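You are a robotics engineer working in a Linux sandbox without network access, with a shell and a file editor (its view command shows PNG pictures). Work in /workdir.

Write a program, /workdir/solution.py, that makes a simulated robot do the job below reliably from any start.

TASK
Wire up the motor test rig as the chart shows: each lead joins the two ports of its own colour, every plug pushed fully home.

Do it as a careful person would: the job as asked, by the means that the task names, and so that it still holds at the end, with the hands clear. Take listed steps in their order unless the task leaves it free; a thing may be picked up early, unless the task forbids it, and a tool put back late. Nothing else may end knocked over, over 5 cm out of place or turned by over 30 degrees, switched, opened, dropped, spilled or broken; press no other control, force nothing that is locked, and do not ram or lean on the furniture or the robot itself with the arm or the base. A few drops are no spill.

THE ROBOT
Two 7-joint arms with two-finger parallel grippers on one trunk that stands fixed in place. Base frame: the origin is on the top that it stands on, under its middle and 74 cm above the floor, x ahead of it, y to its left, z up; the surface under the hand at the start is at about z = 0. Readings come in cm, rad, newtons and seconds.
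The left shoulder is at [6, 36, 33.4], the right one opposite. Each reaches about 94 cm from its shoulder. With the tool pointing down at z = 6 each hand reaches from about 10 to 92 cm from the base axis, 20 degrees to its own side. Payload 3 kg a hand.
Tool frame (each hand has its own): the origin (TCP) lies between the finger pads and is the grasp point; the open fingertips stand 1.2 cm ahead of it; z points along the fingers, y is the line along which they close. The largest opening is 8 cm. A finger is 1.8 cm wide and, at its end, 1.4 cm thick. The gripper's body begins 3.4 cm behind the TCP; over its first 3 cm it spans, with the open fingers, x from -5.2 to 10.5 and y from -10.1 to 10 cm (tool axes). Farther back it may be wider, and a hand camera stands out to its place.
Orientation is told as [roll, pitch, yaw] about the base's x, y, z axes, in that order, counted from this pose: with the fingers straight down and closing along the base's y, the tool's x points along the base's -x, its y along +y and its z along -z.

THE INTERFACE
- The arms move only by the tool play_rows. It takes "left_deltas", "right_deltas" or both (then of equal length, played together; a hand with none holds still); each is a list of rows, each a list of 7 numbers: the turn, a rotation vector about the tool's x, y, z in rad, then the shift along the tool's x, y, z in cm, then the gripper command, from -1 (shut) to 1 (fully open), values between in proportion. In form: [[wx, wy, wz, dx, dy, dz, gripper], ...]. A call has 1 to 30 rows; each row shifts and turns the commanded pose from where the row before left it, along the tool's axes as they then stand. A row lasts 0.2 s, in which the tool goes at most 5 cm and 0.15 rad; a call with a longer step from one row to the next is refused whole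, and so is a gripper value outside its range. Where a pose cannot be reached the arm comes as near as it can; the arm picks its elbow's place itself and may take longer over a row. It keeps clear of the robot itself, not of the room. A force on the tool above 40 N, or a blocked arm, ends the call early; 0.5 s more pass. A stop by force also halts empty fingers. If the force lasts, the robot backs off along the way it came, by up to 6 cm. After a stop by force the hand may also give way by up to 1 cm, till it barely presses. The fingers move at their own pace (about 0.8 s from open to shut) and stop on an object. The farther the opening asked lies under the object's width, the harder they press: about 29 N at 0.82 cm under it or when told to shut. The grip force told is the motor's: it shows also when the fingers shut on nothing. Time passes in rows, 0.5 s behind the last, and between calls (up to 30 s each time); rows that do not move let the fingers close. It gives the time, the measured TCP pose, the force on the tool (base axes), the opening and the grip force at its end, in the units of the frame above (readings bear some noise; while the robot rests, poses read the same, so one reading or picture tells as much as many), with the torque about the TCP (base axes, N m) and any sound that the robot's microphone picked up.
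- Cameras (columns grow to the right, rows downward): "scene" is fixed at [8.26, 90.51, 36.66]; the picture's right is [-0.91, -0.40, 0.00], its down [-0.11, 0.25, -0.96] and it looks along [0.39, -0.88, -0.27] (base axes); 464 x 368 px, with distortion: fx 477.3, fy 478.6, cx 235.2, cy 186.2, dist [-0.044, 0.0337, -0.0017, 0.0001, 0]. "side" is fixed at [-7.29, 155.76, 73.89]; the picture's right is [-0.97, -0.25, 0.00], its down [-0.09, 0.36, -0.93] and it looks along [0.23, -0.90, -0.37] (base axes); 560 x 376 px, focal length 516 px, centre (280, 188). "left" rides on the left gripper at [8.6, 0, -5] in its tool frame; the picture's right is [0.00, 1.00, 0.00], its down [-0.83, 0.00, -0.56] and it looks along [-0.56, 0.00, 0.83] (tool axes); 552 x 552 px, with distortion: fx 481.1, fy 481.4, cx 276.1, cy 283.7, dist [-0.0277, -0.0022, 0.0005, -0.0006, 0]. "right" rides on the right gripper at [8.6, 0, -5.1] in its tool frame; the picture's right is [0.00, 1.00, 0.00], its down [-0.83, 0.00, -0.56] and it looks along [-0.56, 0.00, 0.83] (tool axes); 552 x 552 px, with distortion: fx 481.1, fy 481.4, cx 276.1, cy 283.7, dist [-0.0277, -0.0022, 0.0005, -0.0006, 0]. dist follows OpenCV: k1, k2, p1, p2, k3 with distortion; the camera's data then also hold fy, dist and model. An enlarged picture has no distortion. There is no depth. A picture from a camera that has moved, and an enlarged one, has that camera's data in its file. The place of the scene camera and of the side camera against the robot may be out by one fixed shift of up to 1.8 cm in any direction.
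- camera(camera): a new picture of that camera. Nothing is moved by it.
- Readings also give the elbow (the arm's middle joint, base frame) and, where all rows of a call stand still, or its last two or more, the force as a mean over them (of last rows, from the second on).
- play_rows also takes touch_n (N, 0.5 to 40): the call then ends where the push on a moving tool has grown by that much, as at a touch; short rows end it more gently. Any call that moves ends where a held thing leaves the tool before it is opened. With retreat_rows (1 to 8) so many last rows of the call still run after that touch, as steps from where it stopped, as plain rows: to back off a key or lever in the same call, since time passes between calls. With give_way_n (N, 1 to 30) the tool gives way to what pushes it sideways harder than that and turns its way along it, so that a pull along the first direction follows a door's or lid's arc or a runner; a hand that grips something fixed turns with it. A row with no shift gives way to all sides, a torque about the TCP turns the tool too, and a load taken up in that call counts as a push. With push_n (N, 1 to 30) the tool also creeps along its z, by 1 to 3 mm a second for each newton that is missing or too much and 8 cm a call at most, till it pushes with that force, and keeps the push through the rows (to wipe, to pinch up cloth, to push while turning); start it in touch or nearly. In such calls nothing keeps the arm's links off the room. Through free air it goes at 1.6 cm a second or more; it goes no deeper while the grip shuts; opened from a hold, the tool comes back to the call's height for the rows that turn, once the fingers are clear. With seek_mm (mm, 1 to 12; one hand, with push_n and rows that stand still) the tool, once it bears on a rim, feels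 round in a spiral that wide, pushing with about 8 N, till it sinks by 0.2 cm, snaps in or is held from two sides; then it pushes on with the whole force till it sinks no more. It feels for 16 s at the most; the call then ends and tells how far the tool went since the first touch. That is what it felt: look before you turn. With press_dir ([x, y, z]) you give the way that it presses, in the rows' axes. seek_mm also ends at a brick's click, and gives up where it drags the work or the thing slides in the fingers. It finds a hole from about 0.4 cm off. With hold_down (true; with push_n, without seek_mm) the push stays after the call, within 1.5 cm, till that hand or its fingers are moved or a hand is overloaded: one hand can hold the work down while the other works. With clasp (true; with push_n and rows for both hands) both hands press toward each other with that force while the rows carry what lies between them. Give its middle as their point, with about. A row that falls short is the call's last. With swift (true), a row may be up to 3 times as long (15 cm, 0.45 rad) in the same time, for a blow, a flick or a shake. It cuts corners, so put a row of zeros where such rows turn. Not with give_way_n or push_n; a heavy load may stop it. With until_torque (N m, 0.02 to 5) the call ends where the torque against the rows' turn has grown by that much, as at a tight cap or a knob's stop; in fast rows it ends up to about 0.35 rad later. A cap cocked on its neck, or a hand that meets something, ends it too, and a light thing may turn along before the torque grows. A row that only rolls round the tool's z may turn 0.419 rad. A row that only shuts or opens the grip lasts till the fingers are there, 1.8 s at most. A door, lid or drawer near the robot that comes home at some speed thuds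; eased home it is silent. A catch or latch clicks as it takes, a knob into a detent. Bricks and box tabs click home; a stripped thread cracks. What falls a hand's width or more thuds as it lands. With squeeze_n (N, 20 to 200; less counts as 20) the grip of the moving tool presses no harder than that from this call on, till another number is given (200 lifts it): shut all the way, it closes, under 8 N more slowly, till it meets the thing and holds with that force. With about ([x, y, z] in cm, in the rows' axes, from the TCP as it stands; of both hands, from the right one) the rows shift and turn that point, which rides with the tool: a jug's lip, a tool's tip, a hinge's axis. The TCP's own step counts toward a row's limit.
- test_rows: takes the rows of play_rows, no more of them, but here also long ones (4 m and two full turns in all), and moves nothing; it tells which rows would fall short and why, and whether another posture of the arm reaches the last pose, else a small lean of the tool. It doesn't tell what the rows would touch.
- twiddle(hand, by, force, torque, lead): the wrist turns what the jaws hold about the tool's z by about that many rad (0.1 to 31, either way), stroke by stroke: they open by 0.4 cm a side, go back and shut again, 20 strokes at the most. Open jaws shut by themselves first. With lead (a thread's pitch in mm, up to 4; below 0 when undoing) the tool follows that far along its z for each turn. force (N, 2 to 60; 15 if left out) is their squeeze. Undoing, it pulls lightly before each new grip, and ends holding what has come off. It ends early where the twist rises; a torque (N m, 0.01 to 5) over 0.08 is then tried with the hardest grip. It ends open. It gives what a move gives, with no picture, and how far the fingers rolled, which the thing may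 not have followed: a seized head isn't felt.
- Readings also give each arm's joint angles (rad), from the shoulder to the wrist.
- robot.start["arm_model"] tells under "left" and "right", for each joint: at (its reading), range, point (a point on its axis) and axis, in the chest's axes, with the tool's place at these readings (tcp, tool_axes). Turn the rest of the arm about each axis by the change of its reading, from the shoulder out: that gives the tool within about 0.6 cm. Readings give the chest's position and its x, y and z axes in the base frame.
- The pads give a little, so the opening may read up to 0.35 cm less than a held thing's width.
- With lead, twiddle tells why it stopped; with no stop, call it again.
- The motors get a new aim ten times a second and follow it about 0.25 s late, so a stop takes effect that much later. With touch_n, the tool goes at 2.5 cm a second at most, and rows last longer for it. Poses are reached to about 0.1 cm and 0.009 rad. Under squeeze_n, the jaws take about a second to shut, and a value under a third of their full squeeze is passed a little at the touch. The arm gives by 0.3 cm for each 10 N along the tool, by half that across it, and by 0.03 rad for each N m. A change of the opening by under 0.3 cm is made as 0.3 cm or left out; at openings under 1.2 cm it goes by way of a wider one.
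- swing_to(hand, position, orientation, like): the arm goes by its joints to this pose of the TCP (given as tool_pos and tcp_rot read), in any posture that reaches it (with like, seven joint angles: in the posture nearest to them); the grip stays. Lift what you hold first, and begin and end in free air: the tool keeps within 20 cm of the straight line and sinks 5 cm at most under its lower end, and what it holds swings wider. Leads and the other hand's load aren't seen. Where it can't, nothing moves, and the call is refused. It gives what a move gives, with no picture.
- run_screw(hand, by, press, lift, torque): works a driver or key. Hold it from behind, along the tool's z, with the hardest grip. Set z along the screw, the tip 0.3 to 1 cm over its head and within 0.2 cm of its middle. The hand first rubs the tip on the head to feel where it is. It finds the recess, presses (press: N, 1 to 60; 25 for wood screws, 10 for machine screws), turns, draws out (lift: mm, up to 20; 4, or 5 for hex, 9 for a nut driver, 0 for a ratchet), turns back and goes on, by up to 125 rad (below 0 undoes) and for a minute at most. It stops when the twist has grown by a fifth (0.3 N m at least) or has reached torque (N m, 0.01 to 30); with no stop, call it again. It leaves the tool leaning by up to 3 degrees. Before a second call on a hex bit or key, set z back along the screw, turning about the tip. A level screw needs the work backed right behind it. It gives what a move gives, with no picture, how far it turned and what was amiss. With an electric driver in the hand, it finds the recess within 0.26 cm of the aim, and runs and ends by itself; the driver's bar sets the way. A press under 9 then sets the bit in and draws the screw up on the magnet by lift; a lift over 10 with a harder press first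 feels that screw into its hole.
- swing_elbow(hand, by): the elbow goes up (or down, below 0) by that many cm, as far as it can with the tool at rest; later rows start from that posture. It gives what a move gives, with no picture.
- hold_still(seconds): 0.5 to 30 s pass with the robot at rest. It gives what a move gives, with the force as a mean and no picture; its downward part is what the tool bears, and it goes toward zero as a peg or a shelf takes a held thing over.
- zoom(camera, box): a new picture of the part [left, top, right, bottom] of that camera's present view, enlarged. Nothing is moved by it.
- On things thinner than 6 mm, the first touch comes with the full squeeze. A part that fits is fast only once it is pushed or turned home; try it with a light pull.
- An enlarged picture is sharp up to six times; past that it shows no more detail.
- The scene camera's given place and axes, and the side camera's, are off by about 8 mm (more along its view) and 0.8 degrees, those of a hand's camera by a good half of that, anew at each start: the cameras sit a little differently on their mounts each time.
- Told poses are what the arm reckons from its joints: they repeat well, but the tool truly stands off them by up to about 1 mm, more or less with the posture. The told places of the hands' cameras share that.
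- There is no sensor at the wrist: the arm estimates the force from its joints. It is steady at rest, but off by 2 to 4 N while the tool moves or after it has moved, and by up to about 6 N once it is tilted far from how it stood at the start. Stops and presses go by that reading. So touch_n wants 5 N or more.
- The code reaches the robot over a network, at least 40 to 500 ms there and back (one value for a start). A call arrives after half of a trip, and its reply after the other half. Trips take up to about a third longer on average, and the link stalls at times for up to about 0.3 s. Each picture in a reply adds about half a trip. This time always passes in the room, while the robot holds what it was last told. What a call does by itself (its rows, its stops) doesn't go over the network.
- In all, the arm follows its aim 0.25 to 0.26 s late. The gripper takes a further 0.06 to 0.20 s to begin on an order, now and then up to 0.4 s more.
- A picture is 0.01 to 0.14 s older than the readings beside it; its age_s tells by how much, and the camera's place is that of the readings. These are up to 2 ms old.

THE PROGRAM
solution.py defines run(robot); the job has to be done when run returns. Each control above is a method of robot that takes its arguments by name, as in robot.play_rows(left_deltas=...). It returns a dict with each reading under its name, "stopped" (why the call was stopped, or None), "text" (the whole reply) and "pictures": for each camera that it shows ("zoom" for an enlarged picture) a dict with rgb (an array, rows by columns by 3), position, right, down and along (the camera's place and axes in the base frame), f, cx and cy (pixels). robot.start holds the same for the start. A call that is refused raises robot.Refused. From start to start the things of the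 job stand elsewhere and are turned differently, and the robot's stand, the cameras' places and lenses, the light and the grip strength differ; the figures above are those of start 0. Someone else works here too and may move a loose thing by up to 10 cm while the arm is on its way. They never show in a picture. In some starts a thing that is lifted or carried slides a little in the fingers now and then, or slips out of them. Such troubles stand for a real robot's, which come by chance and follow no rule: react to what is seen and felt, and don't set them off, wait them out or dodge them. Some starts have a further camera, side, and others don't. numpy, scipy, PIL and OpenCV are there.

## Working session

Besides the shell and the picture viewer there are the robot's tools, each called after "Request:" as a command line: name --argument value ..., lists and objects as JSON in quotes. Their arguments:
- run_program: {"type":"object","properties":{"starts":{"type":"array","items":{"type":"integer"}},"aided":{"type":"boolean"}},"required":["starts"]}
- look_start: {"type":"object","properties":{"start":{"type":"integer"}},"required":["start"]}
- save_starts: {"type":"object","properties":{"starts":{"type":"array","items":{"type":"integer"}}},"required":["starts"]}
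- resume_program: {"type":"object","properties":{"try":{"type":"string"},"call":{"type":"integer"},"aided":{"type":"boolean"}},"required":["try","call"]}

Start 0 reads:
t: 0.0
left_tool_pos: [51.21, 43.37, 27.44]
left_tcp_rot: [0.0, 0.002, 0.0]
left_ft_force: [0.0, 0.0, 0.0]
left_moment: [0.0, 0.0, 0.0]
left_grip_width: 8.0
left_grasp_force: 0.1
left_joint angles: [-0.164, -0.192, 0.003, 2.447, 0.002, 0.888, -0.162]
left_elbow: [8.01, 36.29, 65.98]
right_tool_pos: [53.7, -15.19, 32.37]
right_tcp_rot: [0.0, -0.002, 0.002]
right_ft_force: [0.0, 0.0, 0.0]
right_moment: [0.0, 0.0, 0.0]
right_grip_width: 8.0
right_grasp_force: 0.0
right_joint angles: [0.311, -0.073, 0.098, 2.178, 0.009, 1.035, 0.403]
right_elbow: [11.4, -33.39, 65.5]
chest position: [0.01, 0.0, 33.41]
chest axes: [[1.0, 0.0004, 0.0], [-0.0004, 1.0, 0.0], [0.0, 0.0, 1.0]]
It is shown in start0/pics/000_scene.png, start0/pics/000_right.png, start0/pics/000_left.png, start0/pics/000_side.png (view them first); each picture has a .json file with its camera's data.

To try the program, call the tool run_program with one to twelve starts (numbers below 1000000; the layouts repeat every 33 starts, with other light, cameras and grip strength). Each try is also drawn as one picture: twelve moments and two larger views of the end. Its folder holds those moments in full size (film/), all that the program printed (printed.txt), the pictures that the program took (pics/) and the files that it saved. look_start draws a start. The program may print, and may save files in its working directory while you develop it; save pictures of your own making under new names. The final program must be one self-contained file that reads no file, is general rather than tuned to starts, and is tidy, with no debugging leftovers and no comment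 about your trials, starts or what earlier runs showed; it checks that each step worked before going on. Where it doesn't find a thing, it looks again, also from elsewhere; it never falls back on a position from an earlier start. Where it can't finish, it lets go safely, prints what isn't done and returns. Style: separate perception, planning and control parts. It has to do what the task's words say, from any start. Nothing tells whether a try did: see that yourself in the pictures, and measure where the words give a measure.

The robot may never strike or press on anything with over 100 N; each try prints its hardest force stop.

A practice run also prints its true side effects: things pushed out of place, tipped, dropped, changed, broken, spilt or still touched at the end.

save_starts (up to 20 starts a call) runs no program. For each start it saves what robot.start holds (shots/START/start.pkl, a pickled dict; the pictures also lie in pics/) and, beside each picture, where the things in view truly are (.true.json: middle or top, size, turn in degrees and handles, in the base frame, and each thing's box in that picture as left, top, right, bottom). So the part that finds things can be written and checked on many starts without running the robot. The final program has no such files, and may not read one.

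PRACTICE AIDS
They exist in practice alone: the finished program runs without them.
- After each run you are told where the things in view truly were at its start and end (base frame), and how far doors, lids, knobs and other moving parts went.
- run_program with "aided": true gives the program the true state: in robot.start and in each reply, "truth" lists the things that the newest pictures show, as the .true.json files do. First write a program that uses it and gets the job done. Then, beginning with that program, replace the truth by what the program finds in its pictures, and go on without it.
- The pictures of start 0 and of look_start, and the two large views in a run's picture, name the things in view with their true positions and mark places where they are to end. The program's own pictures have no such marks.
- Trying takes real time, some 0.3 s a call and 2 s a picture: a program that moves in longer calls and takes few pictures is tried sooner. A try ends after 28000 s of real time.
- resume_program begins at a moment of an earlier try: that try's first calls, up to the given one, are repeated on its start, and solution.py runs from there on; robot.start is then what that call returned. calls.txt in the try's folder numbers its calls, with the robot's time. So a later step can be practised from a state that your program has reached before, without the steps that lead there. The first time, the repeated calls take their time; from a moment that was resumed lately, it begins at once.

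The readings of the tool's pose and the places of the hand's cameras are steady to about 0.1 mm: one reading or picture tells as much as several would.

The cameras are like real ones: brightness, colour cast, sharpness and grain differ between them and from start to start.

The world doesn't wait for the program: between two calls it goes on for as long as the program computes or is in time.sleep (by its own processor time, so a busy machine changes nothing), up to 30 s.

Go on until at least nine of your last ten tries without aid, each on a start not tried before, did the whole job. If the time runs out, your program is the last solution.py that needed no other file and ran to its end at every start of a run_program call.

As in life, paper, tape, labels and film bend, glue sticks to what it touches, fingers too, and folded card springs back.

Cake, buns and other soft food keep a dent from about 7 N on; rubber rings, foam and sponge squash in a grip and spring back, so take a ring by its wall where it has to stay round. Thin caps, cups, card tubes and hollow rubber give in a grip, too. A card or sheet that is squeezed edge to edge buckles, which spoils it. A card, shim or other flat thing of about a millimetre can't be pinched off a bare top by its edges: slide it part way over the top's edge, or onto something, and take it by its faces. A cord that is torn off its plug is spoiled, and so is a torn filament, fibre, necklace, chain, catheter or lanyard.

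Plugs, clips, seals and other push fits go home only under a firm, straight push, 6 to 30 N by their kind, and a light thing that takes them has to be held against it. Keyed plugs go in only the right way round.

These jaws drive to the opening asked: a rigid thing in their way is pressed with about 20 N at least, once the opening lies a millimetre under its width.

```bash
cd /workdir; ls -laR . | head -50; for f in start0/pics/*.json; do echo $f; cat $f; echo; done; nproc; free -g; python3 -V; pip list 2>/dev/null
```

```text
.:
total 16
drwxr-xr-x  4 agent agent 4096 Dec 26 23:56 .
drwxr-xr-x 22 root  root  4096 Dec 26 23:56 ..
drwxr-xr-x  2 agent agent 4096 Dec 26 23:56 pics
drwxr-xr-x  3 agent agent 4096 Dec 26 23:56 start0

./pics:
total 8
drwxr-xr-x 2 agent agent 4096 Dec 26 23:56 .
drwxr-xr-x 4 agent agent 4096 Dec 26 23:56 ..

./start0:
total 12
drwxr-xr-x 3 agent agent 4096 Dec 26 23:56 .
drwxr-xr-x 4 agent agent 4096 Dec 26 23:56 ..
drwxr-xr-x 2 agent agent 4096 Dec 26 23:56 pics

./start0/pics:
total 1252
drwxr-xr-x 2 agent agent   4096 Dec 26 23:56 .
drwxr-xr-x 3 agent agent   4096 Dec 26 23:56 ..
-rw-r--r-- 1 agent agent    272 Jan  1  1970 000_left.json
-rw-r--r-- 1 agent agent 359497 Jan  1  1970 000_left.png
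-rw-r--r-- 1 agent agent    274 Jan  1  1970 000_right.json
-rw-r--r-- 1 agent agent 299033 Jan  1  1970 000_right.png
-rw-r--r-- 1 agent agent    273 Jan  1  1970 000_scene.json
-rw-r--r-- 1 agent agent 289334 Jan  1  1970 000_scene.png
-rw-r--r-- 1 agent agent    195 Jan  1  1970 000_side.json
-rw-r--r-- 1 agent agent 299764 Jan  1  1970 000_side.png
start0/pics/000_left.json
{"position": [42.55, 43.25, 32.38], "right": [0.0004, 1.0, 0.0005], "down": [0.8279, -0.0007, 0.5609], "along": [0.5609, 0.0002, -0.8279], "f": 481.1, "cx": 276.1, "cy": 283.7, "fy": 481.4, "dist": [-0.0277, -0.0022, 0.0005, -0.0006, 0], "model": "radial", "age_s": 0.029}
start0/pics/000_right.json
{"position": [45.03, -15.16, 37.34], "right": [-0.0007, 1.0, 0.0018], "down": [0.8268, -0.0005, 0.5625], "along": [0.5625, 0.0019, -0.8268], "f": 481.1, "cx": 276.1, "cy": 283.7, "fy": 481.4, "dist": [-0.0277, -0.0022, 0.0005, -0.0006, 0], "model": "radial", "age_s": 0.049}
start0/pics/000_scene.json
{"position": [8.26, 90.51, 36.66], "right": [-0.9145, -0.4045, 0.0], "down": [-0.1111, 0.2513, -0.9615], "along": [0.3889, -0.8793, -0.2748], "f": 477.3, "cx": 235.2, "cy": 186.2, "fy": 478.6, "dist": [-0.044, 0.0337, -0.0017, 0.0001, 0], "model": "radial", "age_s": 0.032}
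start0/pics/000_side.json
{"position": [-7.29, 155.76, 73.89], "right": [-0.9677, -0.252, 0.0], "down": [-0.0932, 0.358, -0.9291], "along": [0.2341, -0.8991, -0.3699], "f": 516.5, "cx": 280.0, "cy": 188.0, "age_s": 0.035}
2
               total        used        free      shared  buff/cache   available
Mem:               3           0           3           0           0           3
Swap:              0           0           0
Python 3.13.15
```

View /workdir/start0/pics/000_scene.png

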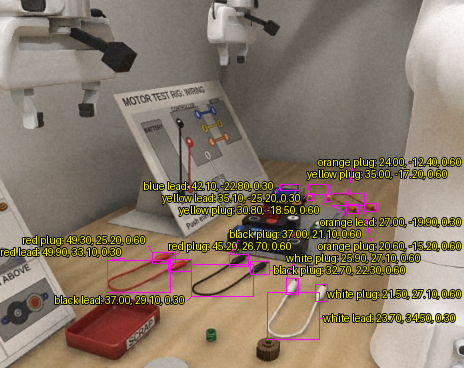

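View /workdir/start0/pics/000_right.png

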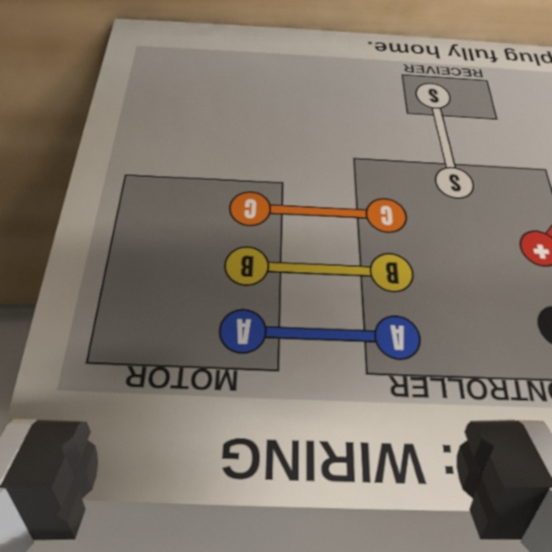

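View /workdir/start0/pics/000_left.png

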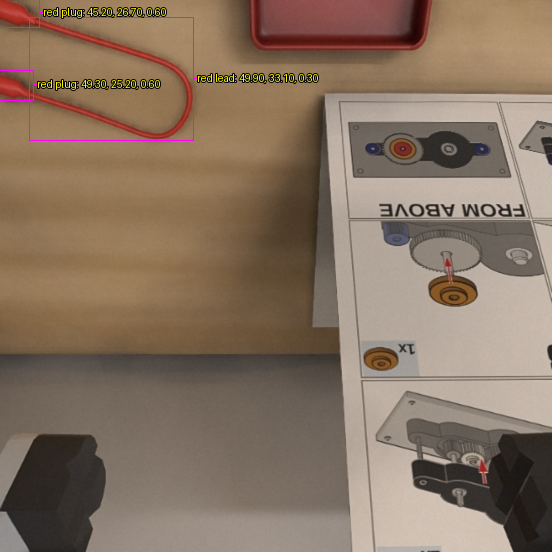

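View /workdir/start0/pics/000_side.png

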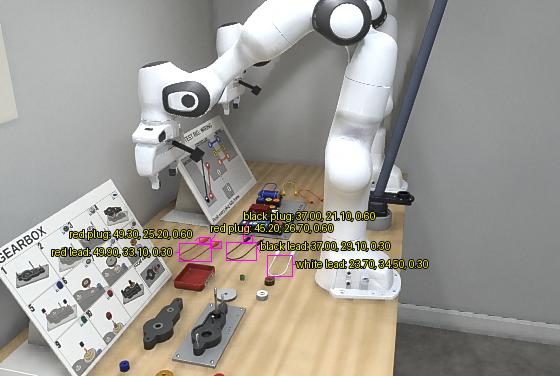

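Request:
save_starts --starts '[0,1,2,3,4,5,6,7,8,9,10,11,12,13,14,15,16,17,18,19]'

```text
shots/0: start.pkl, pics/000_scene.true.json, pics/000_right.true.json, pics/000_left.true.json, pics/000_side.true.json
shots/1: start.pkl, pics/000_scene.true.json, pics/000_right.true.json, pics/000_left.true.json, pics/000_side.true.json
shots/2: start.pkl, pics/000_scene.true.json, pics/000_right.true.json, pics/000_left.true.json, pics/000_side.true.json
shots/3: start.pkl, pics/000_scene.true.json, pics/000_right.true.json, pics/000_left.true.json, pics/000_side.true.json
shots/4: start.pkl, pics/000_scene.true.json, pics/000_right.true.json, pics/000_left.true.json, pics/000_side.true.json
shots/5: start.pkl, pics/000_scene.true.json, pics/000_right.true.json, pics/000_left.true.json, pics/000_side.true.json
shots/6: start.pkl, pics/000_scene.true.json, pics/000_right.true.json, pics/000_left.true.json, pics/000_side.true.json
shots/7: start.pkl, pics/000_scene.true.json, pics/000_right.true.json, pics/000_left.true.json, pics/000_side.true.json
shots/8: start.pkl, pics/000_scene.true.json, pics/000_right.true.json, pics/000_left.true.json, pics/000_side.true.json
shots/9: start.pkl, pics/000_scene.true.json, pics/000_right.true.json, pics/000_left.true.json, pics/000_side.true.json
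shots/10: start.pkl, pics/000_scene.true.json, pics/000_right.true.json, pics/000_left.true.json, pics/000_side.true.json
shots/11: start.pkl, pics/000_scene.true.json, pics/000_right.true.json, pics/000_left.true.json, pics/000_side.true.json
shots/12: start.pkl, pics/000_scene.true.json, pics/000_right.true.json, pics/000_left.true.json, pics/000_side.true.json
shots/13: start.pkl, pics/000_scene.true.json, pics/000_right.true.json, pics/000_left.true.json, pics/000_side.true.json
shots/14: start.pkl, pics/000_scene.true.json, pics/000_right.true.json, pics/000_left.true.json, pics/000_side.true.json
shots/15: start.pkl, pics/000_scene.true.json, pics/000_right.true.json, pics/000_left.true.json, pics/000_side.true.json
shots/16: start.pkl, pics/000_scene.true.json, pics/000_right.true.json, pics/000_left.true.json, pics/000_side.true.json
shots/17: start.pkl, pics/000_scene.true.json, pics/000_right.true.json, pics/000_left.true.json, pics/000_side.true.json
shots/18: start.pkl, pics/000_scene.true.json, pics/000_right.true.json, pics/000_left.true.json, pics/000_side.true.json
shots/19: start.pkl, pics/000_scene.true.json, pics/000_right.true.json, pics/000_left.true.json, pics/000_side.true.json
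```

Request:
look_start --start 1

```text
t: 0.0
left_tool_pos: [53.51, 38.69, 27.54]
left_tcp_rot: [0.0, 0.0, -0.002]
left_ft_force: [0.0, 0.0, 0.0]
left_moment: [0.0, 0.0, 0.0]
left_grip_width: 8.0
left_grasp_force: 0.0
left_joint angles: [-0.065, -0.143, 0.009, 2.389, 0.002, 0.894, -0.059]
left_elbow: [9.7, 36.19, 65.9]
right_tool_pos: [56.96, -19.88, 29.22]
right_tcp_rot: [0.0, 0.0, 0.0]
right_ft_force: [0.0, 0.0, 0.0]
right_moment: [0.0, 0.0, 0.0]
right_grip_width: 8.0
right_grasp_force: 0.1
right_joint angles: [0.225, 0.003, 0.08, 2.171, -0.002, 0.967, 0.307]
right_elbow: [14.0, -33.5, 65.0]
chest position: [-0.0, 0.0, 33.39]
chest axes: [[1.0, 0.0, 0.0], [0.0, 1.0, 0.0], [0.0, 0.0, 1.0]]
pictures: runs/002_start1/pics/000_scene.png, runs/002_start1/pics/000_right.png, runs/002_start1/pics/000_left.png, runs/002_start1/pics/000_side.png
```

```bash
cd /workdir; cat shots/0/pics/*.true.json | head -c 9000; echo; python3 -c "
import pickle,numpy,scipy,cv2,PIL
print(numpy.__version__,scipy.__version__,cv2.__version__,PIL.__version__)
s=pickle.load(open('shots/0/start.pkl','rb'))
for k,v in s.items():
    if k=='pictures':
        for c,p in v.items(): print(c,{a:(b if a!='rgb' else b.shape) for a,b in p.items()})
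    else: print(k,v)
"
```

```text
{"time_s": 0.0, "things": [{"name": "red lead", "centre": [49.9, 33.1, 0.3], "corners": [[46.0, 28.8, 0.6], [50.1, 27.3, 0.6], [52.9, 35.9, 0.2], [49.4, 37.2, 0.2]], "top_z": 0.6, "box": [29, 17, 193, 140]}, {"name": "red plug", "centre": [45.2, 26.7, 0.6], "size": [1.1, 1.1, 4.7], "yaw": 162.0, "tilt": 90, "foot_top_z": [0.0, 1.1], "box": [-9, -2, 39, 27]}, {"name": "red plug", "centre": [49.3, 25.2, 0.6], "size": [1.1, 1.1, 4.7], "yaw": 162.0, "tilt": 90, "foot_top_z": [0.0, 1.1], "box": [-10, 70, 33, 100]}, {"name": "black lead", "centre": [37.0, 29.1, 0.3], "corners": [[33.4, 24.5, 0.6], [37.6, 23.2, 0.6], [39.8, 32.5, 0.2], [36.6, 33.1, 0.2]], "top_z": 0.6}, {"name": "black plug", "centre": [32.7, 22.3, 0.6], "size": [1.1, 1.1, 4.7], "yaw": 165.0, "tilt": 90, "foot_top_z": [0.0, 1.1]}, {"name": "black plug", "centre": [37.0, 21.1, 0.6], "size": [1.1, 1.1, 4.7], "yaw": 166.0, "tilt": 90, "foot_top_z": [0.0, 1.1]}, {"name": "blue lead", "centre": [42.1, -22.8, 0.3], "corners": [[39.5, -17.6, 0.6], [40.7, -27.0, 0.2], [43.7, -27.0, 0.2], [43.9, -17.3, 0.6]], "top_z": 0.6}, {"name": "yellow lead", "centre": [35.1, -25.2, 0.3], "corners": [[31.4, -20.6, 0.6], [34.6, -29.5, 0.2], [37.3, -28.7, 0.2], [35.7, -19.4, 0.6]], "top_z": 0.6}, {"name": "yellow plug", "centre": [30.8, -18.5, 0.6], "size": [1.1, 1.1, 4.7], "yaw": -162.0, "tilt": 90, "foot_top_z": [0.0, 1.1]}, {"name": "yellow plug", "centre": [35.0, -17.2, 0.6], "size": [1.1, 1.1, 4.7], "yaw": -162.0, "tilt": 90, "foot_top_z": [0.0, 1.1]}, {"name": "orange lead", "centre": [27.0, -19.9, 0.3], "corners": [[21.9, -16.9, 0.6], [28.2, -24.0, 0.2], [30.4, -22.3, 0.2], [25.4, -14.2, 0.6]], "top_z": 0.6}, {"name": "orange plug", "centre": [20.6, -15.2, 0.6], "size": [1.1, 1.1, 4.7], "yaw":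 -140.0, "tilt": 90, "foot_top_z": [0.0, 1.1]}, {"name": "orange plug", "centre": [24.0, -12.4, 0.6], "size": [1.1, 1.1, 4.7], "yaw": -140.0, "tilt": 90, "foot_top_z": [0.0, 1.1]}, {"name": "white lead", "centre": [23.7, 34.5, 0.3], "corners": [[22.5, 38.6, 0.2], [21.5, 29.1, 0.6], [25.9, 29.1, 0.6], [25.4, 38.6, 0.2]], "top_z": 0.6}, {"name": "white plug", "centre": [21.5, 27.1, 0.6], "size": [1.2, 1.2, 4.2], "yaw": -129.0, "tilt": 90, "foot_top_z": [0.0, 1.2]}, {"name": "white plug", "centre": [25.9, 27.1, 0.6], "size": [1.2, 1.2, 4.2], "yaw": -163.0, "tilt": 90, "foot_top_z": [0.0, 1.2]}]}{"time_s": 0.0, "things": [{"name": "red lead", "centre": [49.9, 33.1, 0.3], "corners": [[46.0, 28.8, 0.6], [50.1, 27.3, 0.6], [52.9, 35.9, 0.2], [49.4, 37.2, 0.2]], "top_z": 0.6}, {"name": "red plug", "centre": [45.2, 26.7, 0.6], "size": [1.1, 1.1, 4.7], "yaw": 162.0, "tilt": 90, "foot_top_z": [0.0, 1.1]}, {"name": "red plug", "centre": [49.3, 25.2, 0.6], "size": [1.1, 1.1, 4.7], "yaw": 162.0, "tilt": 90, "foot_top_z": [0.0, 1.1]}, {"name": "black lead", "centre": [37.0, 29.1, 0.3], "corners": [[33.4, 24.5, 0.6], [37.6, 23.2, 0.6], [39.8, 32.5, 0.2], [36.6, 33.1, 0.2]], "top_z": 0.6}, {"name": "black plug", "centre": [32.7, 22.3, 0.6], "size": [1.1, 1.1, 4.7], "yaw": 165.0, "tilt": 90, "foot_top_z": [0.0, 1.1]}, {"name": "black plug", "centre": [37.0, 21.1, 0.6], "size": [1.1, 1.1, 4.7], "yaw": 166.0, "tilt": 90, "foot_top_z": [0.0, 1.1]}, {"name": "blue lead", "centre": [42.1, -22.8, 0.3], "corners": [[39.5, -17.6, 0.6], [40.7, -27.0, 0.2], [43.7, -27.0, 0.2], [43.9, -17.3, 0.6]], "top_z": 0.6}, {"name": "yellow lead", "centre": [35.1, -25.2, 0.3], "corners": [[31.4, -20.6, 0.6], [34.6, -29.5, 0.2], [37.3, -28.7, 0.2], [35.7, -19.4, 0.6]], "top_z": 0.6}, {"name": "yellow plug", "centre":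 [30.8, -18.5, 0.6], "size": [1.1, 1.1, 4.7], "yaw": -162.0, "tilt": 90, "foot_top_z": [0.0, 1.1]}, {"name": "yellow plug", "centre": [35.0, -17.2, 0.6], "size": [1.1, 1.1, 4.7], "yaw": -162.0, "tilt": 90, "foot_top_z": [0.0, 1.1]}, {"name": "orange lead", "centre": [27.0, -19.9, 0.3], "corners": [[21.9, -16.9, 0.6], [28.2, -24.0, 0.2], [30.4, -22.3, 0.2], [25.4, -14.2, 0.6]], "top_z": 0.6}, {"name": "orange plug", "centre": [20.6, -15.2, 0.6], "size": [1.1, 1.1, 4.7], "yaw": -140.0, "tilt": 90, "foot_top_z": [0.0, 1.1]}, {"name": "orange plug", "centre": [24.0, -12.4, 0.6], "size": [1.1, 1.1, 4.7], "yaw": -140.0, "tilt": 90, "foot_top_z": [0.0, 1.1]}, {"name": "white lead", "centre": [23.7, 34.5, 0.3], "corners": [[22.5, 38.6, 0.2], [21.5, 29.1, 0.6], [25.9, 29.1, 0.6], [25.4, 38.6, 0.2]], "top_z": 0.6}, {"name": "white plug", "centre": [21.5, 27.1, 0.6], "size": [1.2, 1.2, 4.2], "yaw": -129.0, "tilt": 90, "foot_top_z": [0.0, 1.2]}, {"name": "white plug", "centre": [25.9, 27.1, 0.6], "size": [1.2, 1.2, 4.2], "yaw": -163.0, "tilt": 90, "foot_top_z": [0.0, 1.2]}]}{"time_s": 0.0, "things": [{"name": "red lead", "centre": [49.9, 33.1, 0.3], "corners": [[46.0, 28.8, 0.6], [50.1, 27.3, 0.6], [52.9, 35.9, 0.2], [49.4, 37.2, 0.2]], "top_z": 0.6, "box": [107, 260, 170, 292]}, {"name": "red plug", "centre": [45.2, 26.7, 0.6], "size": [1.1, 1.1, 4.7], "yaw": 162.0, "tilt": 90, "foot_top_z": [0.0, 1.1], "box": [168, 259, 191, 271]}, {"name": "red plug", "centre": [49.3, 25.2, 0.6], "size": [1.1, 1.1, 4.7], "yaw": 162.0, "tilt": 90, "foot_top_z": [0.0, 1.1], "box": [152, 252, 175, 263]}, {"name": "black lead", "centre": [37.0, 29.1, 0.3], "corners": [[33.4, 24.5, 0.6], [37.6, 23.2, 0.6], [39.8, 32.5, 0.2], [36.6, 33.1, 0.2]], "top_z": 0.6, "box": [191, 264, 253, 296]}, {"name": "black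 plug", "centre": [32.7, 22.3, 0.6], "size": [1.1, 1.1, 4.7], "yaw": 165.0, "tilt": 90, "foot_top_z": [0.0, 1.1], "box": [250, 261, 269, 274]}, {"name": "black plug", "centre": [37.0, 21.1, 0.6], "size": [1.1, 1.1, 4.7], "yaw": 166.0, "tilt": 90, "foot_top_z": [0.0, 1.1], "box": [229, 254, 248, 266]}, {"name": "blue lead", "centre": [42.1, -22.8, 0.3], "corners": [[39.5, -17.6, 0.6], [40.7, -27.0, 0.2], [43.7, -27.0, 0.2], [43.9, -17.3, 0.6]], "top_z": 0.6, "box": [280, 184, 299, 190]}, {"name": "yellow lead", "centre": [35.1, -25.2, 0.3], "corners": [[31.4, -20.6, 0.6], [34.6, -29.5, 0.2], [37.3, -28.7, 0.2], [35.7, -19.4, 0.6]], "top_z": 0.6, "box": [307, 184, 328, 194]}, {"name": "yellow plug", "centre": [30.8, -18.5, 0.6], "size": [1.1, 1.1, 4.7], "yaw": -162.0, "tilt": 90, "foot_top_z": [0.0, 1.1], "box": [326, 194, 331, 201]}, {"name": "yellow plug", "centre": [35.0, -17.2, 0.6], "size": [1.1, 1.1, 4.7], "yaw": -162.0, "tilt": 90, "foot_top_z": [0.0, 1.1], "box": [307, 193, 312, 200]}, {"name": "orange lead", "centre": [27.0, -19.9, 0.3], "corners": [[21.9, -16.9, 0.6], [28.2, -24.0, 0.2], [30.4, -22.3, 0.2], [25.4, -14.2, 0.6]], "top_z": 0.6, "box": [331, 193, 364, 205]}, {"name": "orange plug", "centre": [20.6, -15.2, 0.6], "size": [1.1, 1.1, 4.7], "yaw": -140.0, "tilt": 90, "foot_top_z": [0.0, 1.1], "box": [364, 203, 376, 211]}, {"name": "orange plug", "centre": [24.0, -12.4, 0.6], "size": [1.1, 1.1, 4.7], "yaw": -140.0, "tilt": 90, "foot_top_z": [0.0, 1.1], "box": [346, 204, 358, 213]}, {"name": "white lead", "centre": [23.7, 34.5, 0.3], "corners": [[22.5, 38.6, 0.2], [21.5, 29.1, 0.6], [25.9, 29.1, 0.6], [25.4, 38.6, 0.2]], "top_z": 0.6, "box": [267, 292, 319, 339]}, {"name": "white plug", "centre": [21.5, 27.1, 0.6], "size": [1.2, 1.2, 4.2], "yaw": -129.0, "tilt":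 90, "foot_top_z": [0.0, 1.2], "box": [315, 284, 327, 301]}, {"name": "white plug", "centre": [25.9, 27.1, 0.6], "size": [1.2, 1.2, 4.2], "yaw": -163.0, "tilt": 90, "foot_top_z": [0.0, 1.2], "box": [286, 278, 298, 294]}]}{"time_s": 0.0, "things": [{"name": "red lead", "centre": [49.9, 33.1, 0.3], "corners": [[46.0, 28.8, 0.6], [50.1, 27.3, 0.6], [52.9, 35.9, 0.2], [49.4, 37.2, 0.2]], "top_z": 0.6, "box": [179, 243, 211, 261]}, {"name": "red plug", "centre": [45.2, 26.7, 0.6], "size": [1.1, 1.1, 4.7], "yaw": 162.0, "tilt": 90, "foot_top_z": [0.0, 1.1], "box": [210, 241, 221, 248]}, {"name": "red plug", "centre": [49.3, 25.2, 0.6], "size": [1.1, 1.1, 4.7], "yaw": 162.0, "tilt": 90, "foot_top_z": [0.0, 1.1], "box": [199, 237, 210, 244]}, {"name": "black lead", "centre": [37.0, 29.1, 0.3], "corners": [[33.4, 24.5, 0.6], [37.6, 23.2, 0.6], [39.8, 32.5, 0.2], [36.6, 33.1, 0.2]], "top_z": 0.6, "box": [226, 242, 256, 260]}, {"name": "black plug", "centre": [32.7, 22.3, 0.6], "size": [1.1, 1.1, 4.7], "yaw": 165.0, "tilt": 90, "foot_top_z": [0.0, 1.1]}, {"name": "black plug", "centre": [37.0, 21.1, 0.6], "size": [1.1, 1.1, 4.7], "yaw": 166.0, "tilt": 90, "foot_top_z": [0.0, 1.1], "box": [243, 236, 252, 243]}, {"name": "blue lead", "centre": [42.1, -22.8, 0.3], "corners": [[39.5, -17.6, 0.6], [40.7, -27.0, 0.2], [43.7, -27.0, 0.2], [43.9, -17.3, 0.6]], "top_z": 0.6}, {"name": "yellow lead", "centre": [35.1, -25.2, 0.3], "corners": [[31.4, -20.6, 0.6], [34.6, -29.5, 0.2], [37.3, -28.7, 0.2], [35.7, -19.4, 0.6]], "top_z": 0.6}, {"name": "yellow plug", "centre": [30.8, -18.5, 0.6], "size": [1.1, 1.1, 4.7], "yaw": -162.0, "tilt": 90, "foot_top_z": [0.0, 1.1]}, {"name": "yellow plug", "centre": [35.0, -17.2, 0.6], "size": [1.1, 1.1, 4.7], "yaw": -162.0, "tilt": 90, "foot_top_z": [0.0, 1.1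]}, {"name": "
2.3.5 1.16.1 4.12.0 12.3.0
stopped None
text t: 0.0
left_tool_pos: [51.21, 43.37, 27.44]
left_tcp_rot: [0.0, 0.002, 0.0]
left_ft_force: [0.0, 0.0, 0.0]
left_moment: [0.0, 0.0, 0.0]
left_grip_width: 8.0
left_grasp_force: 0.1
left_joint angles: [-0.164, -0.192, 0.003, 2.447, 0.002, 0.888, -0.162]
left_elbow: [8.01, 36.29, 65.98]
right_tool_pos: [53.7, -15.19, 32.37]
right_tcp_rot: [0.0, -0.002, 0.002]
right_ft_force: [0.0, 0.0, 0.0]
right_moment: [0.0, 0.0, 0.0]
right_grip_width: 8.0
right_grasp_force: 0.0
right_joint angles: [0.311, -0.073, 0.098, 2.178, 0.009, 1.035, 0.403]
right_elbow: [11.4, -33.39, 65.5]
chest position: [0.01, 0.0, 33.41]
chest axes: [[1.0, 0.0004, 0.0], [-0.0004, 1.0, 0.0], [0.0, 0.0, 1.0]]
t 0.0
left_tool_pos [51.21, 43.37, 27.44]
left_tcp_rot [0.0, 0.002, 0.0]
left_ft_force [0.0, 0.0, 0.0]
left_moment [0.0, 0.0, 0.0]
left_grip_width 8.0
left_grasp_force 0.1
left_joint angles [-0.164, -0.192, 0.003, 2.447, 0.002, 0.888, -0.162]
left_elbow [8.01, 36.29, 65.98]
right_tool_pos [53.7, -15.19, 32.37]
right_tcp_rot [0.0, -0.002, 0.002]
right_ft_force [0.0, 0.0, 0.0]
right_moment [0.0, 0.0, 0.0]
right_grip_width 8.0
right_grasp_force 0.0
right_joint angles [0.311, -0.073, 0.098, 2.178, 0.009, 1.035, 0.403]
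right_elbow [11.4, -33.39, 65.5]
chest position [0.01, 0.0, 33.41]
chest axes [[1.0, 0.0004, 0.0], [-0.0004, 1.0, 0.0], [0.0, 0.0, 1.0]]
scene {'position': array([ 8.26, 90.51, 36.66]), 'right': array([-0.9145, -0.4045,  0.    ]), 'down': array([-0.1111,  0.2513, -0.9615]), 'along': array([ 0.3889, -0.8793, -0.2748]), 'f': 477.3, 'cx': 235.2, 'cy': 186.2, 'fy': 478.6, 'dist': array([-0.044 ,  0.0337, -0.0017,  0.0001,  0.    ]), 'model': 'radial', 'age_s': 0.032, 'rgb': (368, 464, 3)}
right {'position': array([ 45.03, -15.16,  37.34]), 'right': array([-7.0e-04,  1.0e+00,  1.8e-03]), 'down': array([ 8.268e-01, -5.000e-04,  5.625e-01]), 'along': array([ 0.5625,  0.0019, -0.8268]), 'f': 481.1, 'cx': 276.1, 'cy': 283.7, 'fy': 481.4, 'dist': array([-0.0277, -0.0022,  0.0005, -0.0006,  0.    ]), 'model': 'radial', 'age_s': 0.049, 'rgb': (552, 552, 3)}
left {'position': array([42.55, 43.25, 32.38]), 'right': array([4.e-04, 1.e+00, 5.e-04]), 'down': array([ 8.279e-01, -7.000e-04,  5.609e-01]), 'along': array([ 5.609e-01,  2.000e-04, -8.279e-01]), 'f': 481.1, 'cx': 276.1, 'cy': 283.7, 'fy': 481.4, 'dist': array([-0.0277, -0.0022,  0.0005, -0.0006,  0.    ]), 'model': 'radial', 'age_s': 0.029, 'rgb': (552, 552, 3)}
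side {'position': array([ -7.29, 155.76,  73.89]), 'right': array([-0.9677, -0.252 ,  0.    ]), 'down': array([-0.0932,  0.358 , -0.9291]), 'along': array([ 0.2341, -0.8991, -0.3699]), 'f': 516.5, 'cx': 280.0, 'cy': 188.0, 'age_s': 0.035, 'rgb': (376, 560, 3)}
arm_model {'left': {'at': [-0.16424, -0.19181, 0.00349, 2.44625, 0.00087, 0.88837, -0.16144], 'range': [[-2.86234, 2.86234], [-1.72788, 1.72788], [-2.86234, 2.86234], [0.10472, 3.03687], [-2.86234, 2.86234], [-0.57596, 3.12414], [-3.64774, 2.07694]], 'point': [[6.0, 36.0, 0.0], [6.0, 36.0, 0.0], [0.06, 35.01, 31.02], [8.05, 36.31, 32.6], [42.58, 41.93, 14.74], [42.58, 41.93, 14.74], [51.25, 43.34, 4.03]], 'axis': [[0.0, 0.0, -1.0], [-0.1635, 0.9865, 0.0], [0.1881, 0.0312, -0.9817], [-0.1602, 0.9871, 0.0007], [-0.7652, -0.1246, 0.6316], [-0.1608, 0.987, -0.0001], [0.0011, 0.0003, 1.0]], 'slides': [False, False, False, False, False, False, False], 'tcp': [51.24, 43.33, -5.97], 'tool_axes': [[-1.0, 0.0, 0.0011], [0.0, 1.0, -0.0003], [-0.0011, -0.0003, -1.0]]}, 'right': {'at': [0.31119, -0.07278, 0.09826, 2.17747, 0.00855, 1.03515, 0.40352], 'range': [[-2.86234, 2.86234], [-1.72788, 1.72788], [-2.86234, 2.86234], [0.10472, 3.03687], [-2.86234, 2.86234], [-0.57596, 3.12414], [-3.64774, 2.07694]], 'point': [[6.0, -36.0, 0.0], [6.0, -36.0, 0.0], [3.81, -36.7, 31.52], [11.36, -33.43, 32.12], [45.57, -18.69, 19.66], [45.57, -18.69, 19.66], [53.67, -15.21, 8.98]], 'axis': [[0.0, 0.0, 1.0], [-0.3063, 0.9519, 0.0], [-0.0693, -0.0223, 0.9973], [-0.3979, 0.9174, -0.0071], [0.791, 0.3391, -0.5092], [-0.3939, 0.9192, 0.0003], [0.0012, 0.0008, -1.0]], 'slides': [False, False, False, False, False, False, False], 'tcp': [53.68, -15.2, -1.02], 'tool_axes': [[-1.0, -0.0013, -0.0012], [-0.0013, 1.0, 0.0008], [0.0012, 0.0008, -1.0]]}}
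```

Request:
save_starts --starts '[20,21,22,23,24,25,26,27,28,29,30,31,32]'

```text
shots/20: start.pkl, pics/000_scene.true.json, pics/000_right.true.json, pics/000_left.true.json, pics/000_side.true.json
shots/21: start.pkl, pics/000_scene.true.json, pics/000_right.true.json, pics/000_left.true.json, pics/000_side.true.json
shots/22: start.pkl, pics/000_scene.true.json, pics/000_right.true.json, pics/000_left.true.json, pics/000_side.true.json
shots/23: start.pkl, pics/000_scene.true.json, pics/000_right.true.json, pics/000_left.true.json, pics/000_side.true.json
shots/24: start.pkl, pics/000_scene.true.json, pics/000_right.true.json, pics/000_left.true.json, pics/000_side.true.json
shots/25: start.pkl, pics/000_scene.true.json, pics/000_right.true.json, pics/000_left.true.json, pics/000_side.true.json
shots/26: start.pkl, pics/000_scene.true.json, pics/000_right.true.json, pics/000_left.true.json, pics/000_side.true.json
shots/27: start.pkl, pics/000_scene.true.json, pics/000_right.true.json, pics/000_left.true.json, pics/000_side.true.json
shots/28: start.pkl, pics/000_scene.true.json, pics/000_right.true.json, pics/000_left.true.json, pics/000_side.true.json
shots/29: start.pkl, pics/000_scene.true.json, pics/000_right.true.json, pics/000_left.true.json, pics/000_side.true.json
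shots/30: start.pkl, pics/000_scene.true.json, pics/000_right.true.json, pics/000_left.true.json, pics/000_side.true.json
shots/31: start.pkl, pics/000_scene.true.json, pics/000_right.true.json, pics/000_left.true.json, pics/000_side.true.json
shots/32: start.pkl, pics/000_scene.true.json, pics/000_right.true.json, pics/000_left.true.json, pics/000_side.true.json
```

```bash
cd /workdir; mkdir -p dev; cat > dev/mont.py <<'E'
import pickle,numpy as np,cv2,json,glob
ims=[]
for i in range(33):
    s=pickle.load(open(f'shots/{i}/start.pkl','rb'))
    print(i,list(s['pictures']),s['left_tool_pos'],s['right_tool_pos'],s['chest position'],s['chest axes'][0], s['pictures']['scene']['position'], s['pictures']['left']['f'],s['pictures']['left']['rgb'].shape,s['pictures']['right']['f'])
    im=s['pictures']['scene']['rgb'][:,:,::-1].copy()
    im=cv2.resize(im,(464,368))
    cv2.putText(im,str(i),(5,20),0,0.7,(0,255,0),2)
    ims.append(im)
while len(ims)<36: ims.append(ims[0]*0)
for k in range(3):
    cv2.imwrite(f'dev/m{k}.png',np.vstack([np.hstack(ims[k*12+r*4:k*12+r*4+4]) for r in range(3)]))
E
python3 dev/mont.py
python3 - <<'E'
import json,glob
for i in range(33):
    T=json.load(open(f'/workdir/shots/{i}/pics/000_scene.true.json'))['things']
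    print(i,[(t['name'].split()[0][:3],t['centre'][:2]) for t in T if 'lead' in t['name']], set(t['name'] for t in T if 'lead' not in t['name'] and 'plug' not in t['name']))
E
```

```text
0 ['scene', 'right', 'left', 'side'] [51.21, 43.37, 27.44] [53.7, -15.19, 32.37] [0.01, 0.0, 33.41] [1.0, 0.0004, 0.0] [ 8.26 90.51 36.66] 481.1 (552, 552, 3) 481.1
1 ['scene', 'right', 'left', 'side'] [53.51, 38.69, 27.54] [56.96, -19.88, 29.22] [-0.0, 0.0, 33.39] [1.0, 0.0, 0.0] [-0.37 63.63 73.65] 481.1 (552, 552, 3) 481.1
2 ['scene', 'right', 'left', 'side'] [55.4, 37.92, 25.85] [53.59, -5.41, 33.44] [-0.02, -0.0, 33.41] [1.0, 0.0, 0.0] [ 36.96 111.11  76.15] 481.1 (552, 552, 3) 481.1
3 ['scene', 'right', 'left', 'side'] [59.67, 33.49, 25.57] [62.9, -12.99, 31.09] [-0.0, 0.01, 33.4] [1.0, 0.0, 0.0] [-9.03  1.41 86.4 ] 481.1 (552, 552, 3) 481.1
4 ['scene', 'right', 'left', 'side'] [53.98, 27.57, 27.84] [63.35, -19.43, 36.08] [-0.01, 0.02, 33.41] [1.0, 0.0, 0.0] [14.99 75.65 58.89] 481.1 (552, 552, 3) 481.1
5 ['scene', 'right', 'left', 'side'] [58.82, 32.26, 33.34] [60.49, -24.78, 34.57] [0.0, -0.01, 33.4] [1.0, 0.0, 0.0] [48.16 84.25 35.86] 481.1 (552, 552, 3) 481.1
6 ['scene', 'right', 'left', 'side'] [51.05, 38.82, 28.01] [52.87, -7.69, 31.6] [-0.01, -0.01, 33.39] [1.0, 0.0, 0.0] [23.44 80.9  64.71] 481.1 (552, 552, 3) 481.1
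7 ['scene', 'right', 'left', 'side'] [45.68, 35.12, 35.06] [59.47, -11.45, 28.56] [-0.01, -0.01, 33.41] [1.0, 0.0, 0.0] [25.85 63.99 80.06] 481.1 (552, 552, 3) 481.1
8 ['scene', 'right', 'left', 'side'] [52.42, 39.16, 31.88] [63.2, -9.84, 31.47] [-0.01, -0.01, 33.4] [1.0, 0.0004, 0.0] [13.15 87.91 32.8 ] 481.1 (552, 552, 3) 481.1
9 ['scene', 'right', 'left', 'side'] [61.34, 29.93, 26.26] [49.07, -17.92, 30.67] [0.01, -0.0, 33.39] [1.0, 0.0004, 0.0] [12.86 66.13 71.07] 481.1 (552, 552, 3) 481.1
10 ['scene', 'right', 'left', 'side'] [51.94, 26.46, 25.73] [67.6, -15.92, 32.5] [0.02, -0.0, 33.4] [1.0, 0.0, 0.0] [11.65 84.63 41.26] 481.1 (552, 552, 3) 481.1
11 ['scene', 'right', 'left', 'side'] [53.34, 36.6, 33.55] [53.61, -16.29, 26.98] [-0.0, -0.01, 33.4] [1.0, 0.0004, 0.0] [31.45 62.37 82.78] 481.1 (552, 552, 3) 481.1
12 ['scene', 'right', 'left', 'side'] [45.96, 31.89, 30.51] [65.22, -20.92, 29.86] [-0.01, 0.0, 33.41] [1.0, 0.0, 0.0] [ 8.39 81.34 44.37] 481.1 (552, 552, 3) 481.1
13 ['scene', 'right', 'left', 'side'] [56.16, 28.63, 33.49] [53.38, -14.01, 33.99] [0.01, 0.0, 33.41] [1.0, 0.0004, 0.0] [43.27 82.96 36.15] 481.1 (552, 552, 3) 481.1
14 ['scene', 'right', 'left', 'side'] [52.65, 31.06, 29.68] [54.58, -15.28, 34.32] [0.0, -0.01, 33.41] [1.0, 0.0004, 0.0] [39.3  79.64 47.99] 481.1 (552, 552, 3) 481.1
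15 ['scene', 'right', 'left', 'side'] [49.13, 31.36, 28.38] [59.3, -12.72, 26.71] [-0.01, 0.02, 33.4] [1.0, 0.0, 0.0] [13.5  56.04 79.75] 481.1 (552, 552, 3) 481.1
16 ['scene', 'right', 'left', 'side'] [56.39, 36.49, 27.0] [67.04, -16.88, 30.97] [-0.0, -0.01, 33.39] [1.0, 0.0, 0.0] [42.68 86.79 51.7 ] 481.1 (552, 552, 3) 481.1
17 ['scene', 'right', 'left', 'side'] [50.01, 29.27, 27.47] [54.64, -16.9, 35.44] [-0.0, 0.0, 33.41] [1.0, 0.0004, 0.0] [ 5.25 80.09 32.63] 481.1 (552, 552, 3) 481.1
18 ['scene', 'right', 'left', 'side'] [45.67, 32.34, 31.81] [59.01, -12.16, 33.14] [0.01, -0.01, 33.4] [1.0, 0.0, 0.0] [-10.31 -32.51  81.7 ] 481.1 (552, 552, 3) 481.1
19 ['scene', 'right', 'left', 'side'] [50.9, 43.77, 26.45] [53.6, -13.6, 30.28] [-0.01, -0.0, 33.39] [1.0, 0.0004, 0.0] [28.12 90.09 48.41] 481.1 (552, 552, 3) 481.1
20 ['scene', 'right', 'left', 'side'] [54.19, 36.25, 27.68] [54.99, -10.44, 33.06] [-0.01, -0.0, 33.4] [1.0, 0.0004, 0.0] [31.96 85.84 46.71] 481.1 (552, 552, 3) 481.1
21 ['scene', 'right', 'left', 'side'] [46.08, 28.56, 30.79] [55.0, -14.68, 26.48] [0.0, 0.01, 33.4] [1.0, 0.0, 0.0] [20.76 58.57 76.91] 481.1 (552, 552, 3) 481.1
22 ['scene', 'right', 'left', 'side'] [47.47, 38.47, 28.89] [64.99, -10.56, 28.7] [0.0, -0.02, 33.4] [1.0, 0.0004, 0.0] [27.93 88.25 42.86] 481.1 (552, 552, 3) 481.1
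23 ['scene', 'right', 'left', 'side'] [53.03, 33.84, 32.4] [66.21, -11.36, 30.51] [0.0, -0.02, 33.39] [1.0, 0.0, 0.0] [34.22 88.4  34.46] 481.1 (552, 552, 3) 481.1
24 ['scene', 'right', 'left', 'side'] [52.99, 41.27, 29.81] [55.17, -16.55, 30.38] [0.0, -0.01, 33.41] [1.0, 0.0, 0.0] [39.42 85.77 53.4 ] 481.1 (552, 552, 3) 481.1
25 ['scene', 'right', 'left', 'side'] [51.86, 27.4, 34.39] [63.86, -21.73, 36.08] [-0.01, 0.01, 33.39] [1.0, 0.0, 0.0] [17.75 79.19 39.05] 481.1 (552, 552, 3) 481.1
26 ['scene', 'right', 'left', 'side'] [57.91, 37.32, 30.36] [52.06, -7.61, 35.66] [-0.01, 0.01, 33.39] [1.0, 0.0004, 0.0] [31.49 86.59 49.86] 481.1 (552, 552, 3) 481.1
27 ['scene', 'right', 'left', 'side'] [51.01, 32.7, 25.98] [53.39, -6.81, 33.5] [0.0, -0.0, 33.4] [1.0, 0.0, 0.0] [17.1  60.12 78.34] 481.1 (552, 552, 3) 481.1
28 ['scene', 'right', 'left', 'side'] [54.97, 34.14, 26.33] [59.64, -6.8, 27.09] [0.01, -0.0, 33.4] [1.0, 0.0004, 0.0] [ 6.67 -8.36 98.2 ] 481.1 (552, 552, 3) 481.1
29 ['scene', 'right', 'left', 'side'] [48.77, 40.94, 27.85] [54.3, -13.39, 29.7] [-0.0, -0.0, 33.4] [1.0, 0.0, 0.0] [ 5.37 67.35 76.18] 481.1 (552, 552, 3) 481.1
30 ['scene', 'right', 'left', 'side'] [55.96, 37.19, 27.36] [60.31, -12.73, 26.34] [-0.0, 0.01, 33.4] [1.0, 0.0, 0.0] [-11.47 -34.15  82.08] 481.1 (552, 552, 3) 481.1
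31 ['scene', 'right', 'left', 'side'] [52.91, 41.49, 29.22] [56.1, -14.69, 36.24] [-0.01, -0.01, 33.41] [1.0, 0.0, 0.0] [51.61 81.8  53.79] 481.1 (552, 552, 3) 481.1
32 ['scene', 'right', 'left', 'side'] [51.59, 42.1, 36.19] [57.96, -6.64, 31.36] [0.0, 0.01, 33.4] [1.0, 0.0, 0.0] [ 4.47 80.28 60.23] 481.1 (552, 552, 3) 481.1
0 [('red', [49.9, 33.1]), ('bla', [37.0, 29.1]), ('blu', [42.1, -22.8]), ('yel', [35.1, -25.2]), ('ora', [27.0, -19.9]), ('whi', [23.7, 34.5])] set()
1 [('red', [42.9, 31.4]), ('bla', [33.9, 35.1]), ('blu', [46.0, -26.4]), ('yel', [34.2, -24.7]), ('ora', [13.0, -16.0]), ('whi', [10.3, 18.0])] set()
2 [('red', [49.3, 29.7]), ('bla', [32.0, 28.4]), ('blu', [40.9, -22.2]), ('yel', [31.9, -27.1]), ('ora', [8.2, -18.5]), ('whi', [24.3, 33.9])] set()
3 [('red', [41.1, 31.3]), ('bla', [33.2, 30.3]), ('blu', [41.5, -28.4]), ('yel', [33.5, -26.2]), ('ora', [20.8, -21.4]), ('whi', [25.7, 34.6])] set()
4 [('red', [39.4, 29.4]), ('bla', [31.4, 32.9]), ('blu', [55.3, -20.6]), ('yel', [39.1, -27.3]), ('ora', [22.4, -19.0]), ('whi', [18.7, 20.8])] set()
5 [('red', [40.8, 29.5]), ('bla', [33.8, 30.1]), ('blu', [43.0, -29.9]), ('yel', [22.6, -19.9]), ('ora', [20.5, -32.0]), ('whi', [24.6, 18.2])] set()
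6 [('red', [39.9, 30.4]), ('bla', [21.2, 28.3]), ('blu', [31.5, -24.9]), ('yel', [23.3, -22.3]), ('ora', [6.9, -20.8]), ('whi', [4.4, 17.3])] set()
7 [('red', [50.6, 29.6]), ('bla', [37.5, 31.8]), ('blu', [45.0, -23.1]), ('yel', [33.3, -23.1]), ('ora', [18.4, -15.7]), ('whi', [19.6, 20.2])] set()
8 [('red', [44.4, 34.8]), ('bla', [32.8, 34.2]), ('blu', [50.8, -24.5]), ('yel', [35.7, -29.1]), ('ora', [23.7, -19.5]), ('whi', [25.6, 26.9])] set()
9 [('red', [45.2, 30.4]), ('bla', [33.8, 32.9]), ('blu', [41.8, -29.0]), ('yel', [34.9, -26.1]), ('ora', [20.7, -20.9]), ('whi', [18.2, 20.9])] set()
10 [('red', [38.2, 34.6]), ('bla', [19.1, 22.2]), ('blu', [42.5, -26.6]), ('yel', [34.0, -24.4]), ('ora', [13.9, -19.7]), ('whi', [35.2, 27.8])] set()
11 [('red', [43.9, 33.7]), ('bla', [33.4, 31.5]), ('blu', [44.9, -23.5]), ('yel', [30.2, -24.3]), ('ora', [16.2, -17.0]), ('whi', [17.9, 19.7])] set()
12 [('red', [41.2, 33.6]), ('bla', [35.8, 28.8]), ('blu', [40.9, -24.8]), ('yel', [32.5, -26.0]), ('ora', [19.7, -16.9]), ('whi', [14.8, 18.1])] {'wiring chart'}
13 [('red', [43.9, 34.7]), ('bla', [34.6, 28.2]), ('blu', [42.8, -29.5]), ('yel', [43.6, -23.2]), ('ora', [25.0, -26.3]), ('whi', [11.1, 18.6])] set()
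14 [('red', [38.4, 34.8]), ('bla', [36.9, 35.4]), ('blu', [41.6, -24.0]), ('yel', [33.5, -27.0]), ('ora', [15.7, -18.0]), ('whi', [15.2, 21.6])] set()
15 [('red', [43.8, 28.8]), ('bla', [20.4, 23.0]), ('blu', [45.7, -24.6]), ('yel', [38.4, -26.4]), ('ora', [23.3, -23.7]), ('whi', [20.1, 31.4])] set()
16 [('red', [50.6, 32.8]), ('bla', [29.9, 31.4]), ('blu', [40.5, -22.9]), ('yel', [31.6, -25.1]), ('ora', [17.4, -17.0]), ('whi', [20.7, 31.0])] set()
17 [('red', [43.0, 32.7]), ('bla', [31.4, 30.5]), ('blu', [44.8, -28.9]), ('yel', [35.2, -26.2]), ('ora', [19.4, -19.0]), ('whi', [24.9, 32.6])] set()
18 [('red', [40.5, 31.5]), ('bla', [31.5, 30.3]), ('blu', [42.5, -22.5]), ('yel', [34.3, -27.9]), ('ora', [19.5, -26.5]), ('whi', [23.2, 20.1])] set()
19 [('red', [42.0, 35.3]), ('bla', [33.3, 35.2]), ('blu', [40.9, -23.9]), ('yel', [28.1, -26.1]), ('ora', [20.8, -23.2]), ('whi', [27.6, 34.2])] set()
20 [('red', [36.6, 33.6]), ('bla', [29.5, 32.1]), ('blu', [39.1, -28.6]), ('yel', [26.9, -27.9]), ('ora', [8.9, -18.3]), ('whi', [19.3, 32.7])] set()
21 [('red', [43.6, 27.7]), ('bla', [20.4, 21.0]), ('blu', [45.0, -26.9]), ('yel', [33.7, -29.4]), ('ora', [20.9, -19.7]), ('whi', [10.6, 16.8])] set()
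22 [('red', [42.9, 30.6]), ('bla', [33.0, 30.2]), ('blu', [42.3, -28.4]), ('yel', [32.1, -27.9]), ('ora', [19.1, -25.5]), ('whi', [26.3, 33.3])] set()
23 [('red', [42.0, 32.1]), ('bla', [34.4, 32.7]), ('blu', [46.7, -21.1]), ('yel', [34.5, -27.0]), ('ora', [24.3, -23.1]), ('whi', [13.7, 18.2])] set()
24 [('red', [47.4, 33.0]), ('bla', [41.1, 28.3]), ('blu', [44.7, -24.3]), ('yel', [30.4, -25.0]), ('ora', [11.3, -18.2]), ('whi', [20.8, 30.9])] set()
25 [('red', [41.6, 27.8]), ('bla', [34.3, 28.4]), ('blu', [44.3, -34.4]), ('yel', [33.1, -30.1]), ('ora', [20.2, -23.2]), ('whi', [15.9, 19.5])] set()
26 [('red', [45.1, 33.6]), ('bla', [35.3, 30.0]), ('blu', [40.2, -24.1]), ('yel', [32.1, -26.3]), ('ora', [21.5, -18.4]), ('whi', [19.7, 25.2])] set()
27 [('red', [39.4, 31.8]), ('bla', [37.2, 33.8]), ('blu', [39.2, -23.3]), ('yel', [34.4, -27.2]), ('ora', [24.4, -10.4]), ('whi', [21.9, 22.2])] set()
28 [('red', [40.9, 32.2]), ('bla', [33.2, 32.0]), ('blu', [41.8, -22.8]), ('yel', [33.3, -28.2]), ('ora', [20.0, -16.6]), ('whi', [21.7, 34.1])] set()
29 [('red', [42.9, 25.3]), ('bla', [36.7, 31.3]), ('blu', [53.5, -19.8]), ('yel', [37.1, -22.3]), ('ora', [30.8, -24.9]), ('whi', [24.2, 31.5])] set()
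30 [('red', [45.9, 28.4]), ('bla', [32.3, 32.5]), ('blu', [42.7, -23.9]), ('yel', [34.3, -23.5]), ('ora', [21.2, -24.2]), ('whi', [23.3, 19.4])] set()
31 [('red', [40.0, 28.2]), ('bla', [33.8, 34.9]), ('blu', [38.9, -29.8]), ('yel', [33.4, -26.4]), ('ora', [12.0, -18.1]), ('whi', [23.8, 29.0])] set()
32 [('red', [42.2, 28.4]), ('bla', [36.1, 34.7]), ('blu', [44.4, -25.9]), ('yel', [32.2, -23.0]), ('ora', [23.0, -28.0]), ('whi', [28.4, 28.5])] set()
```

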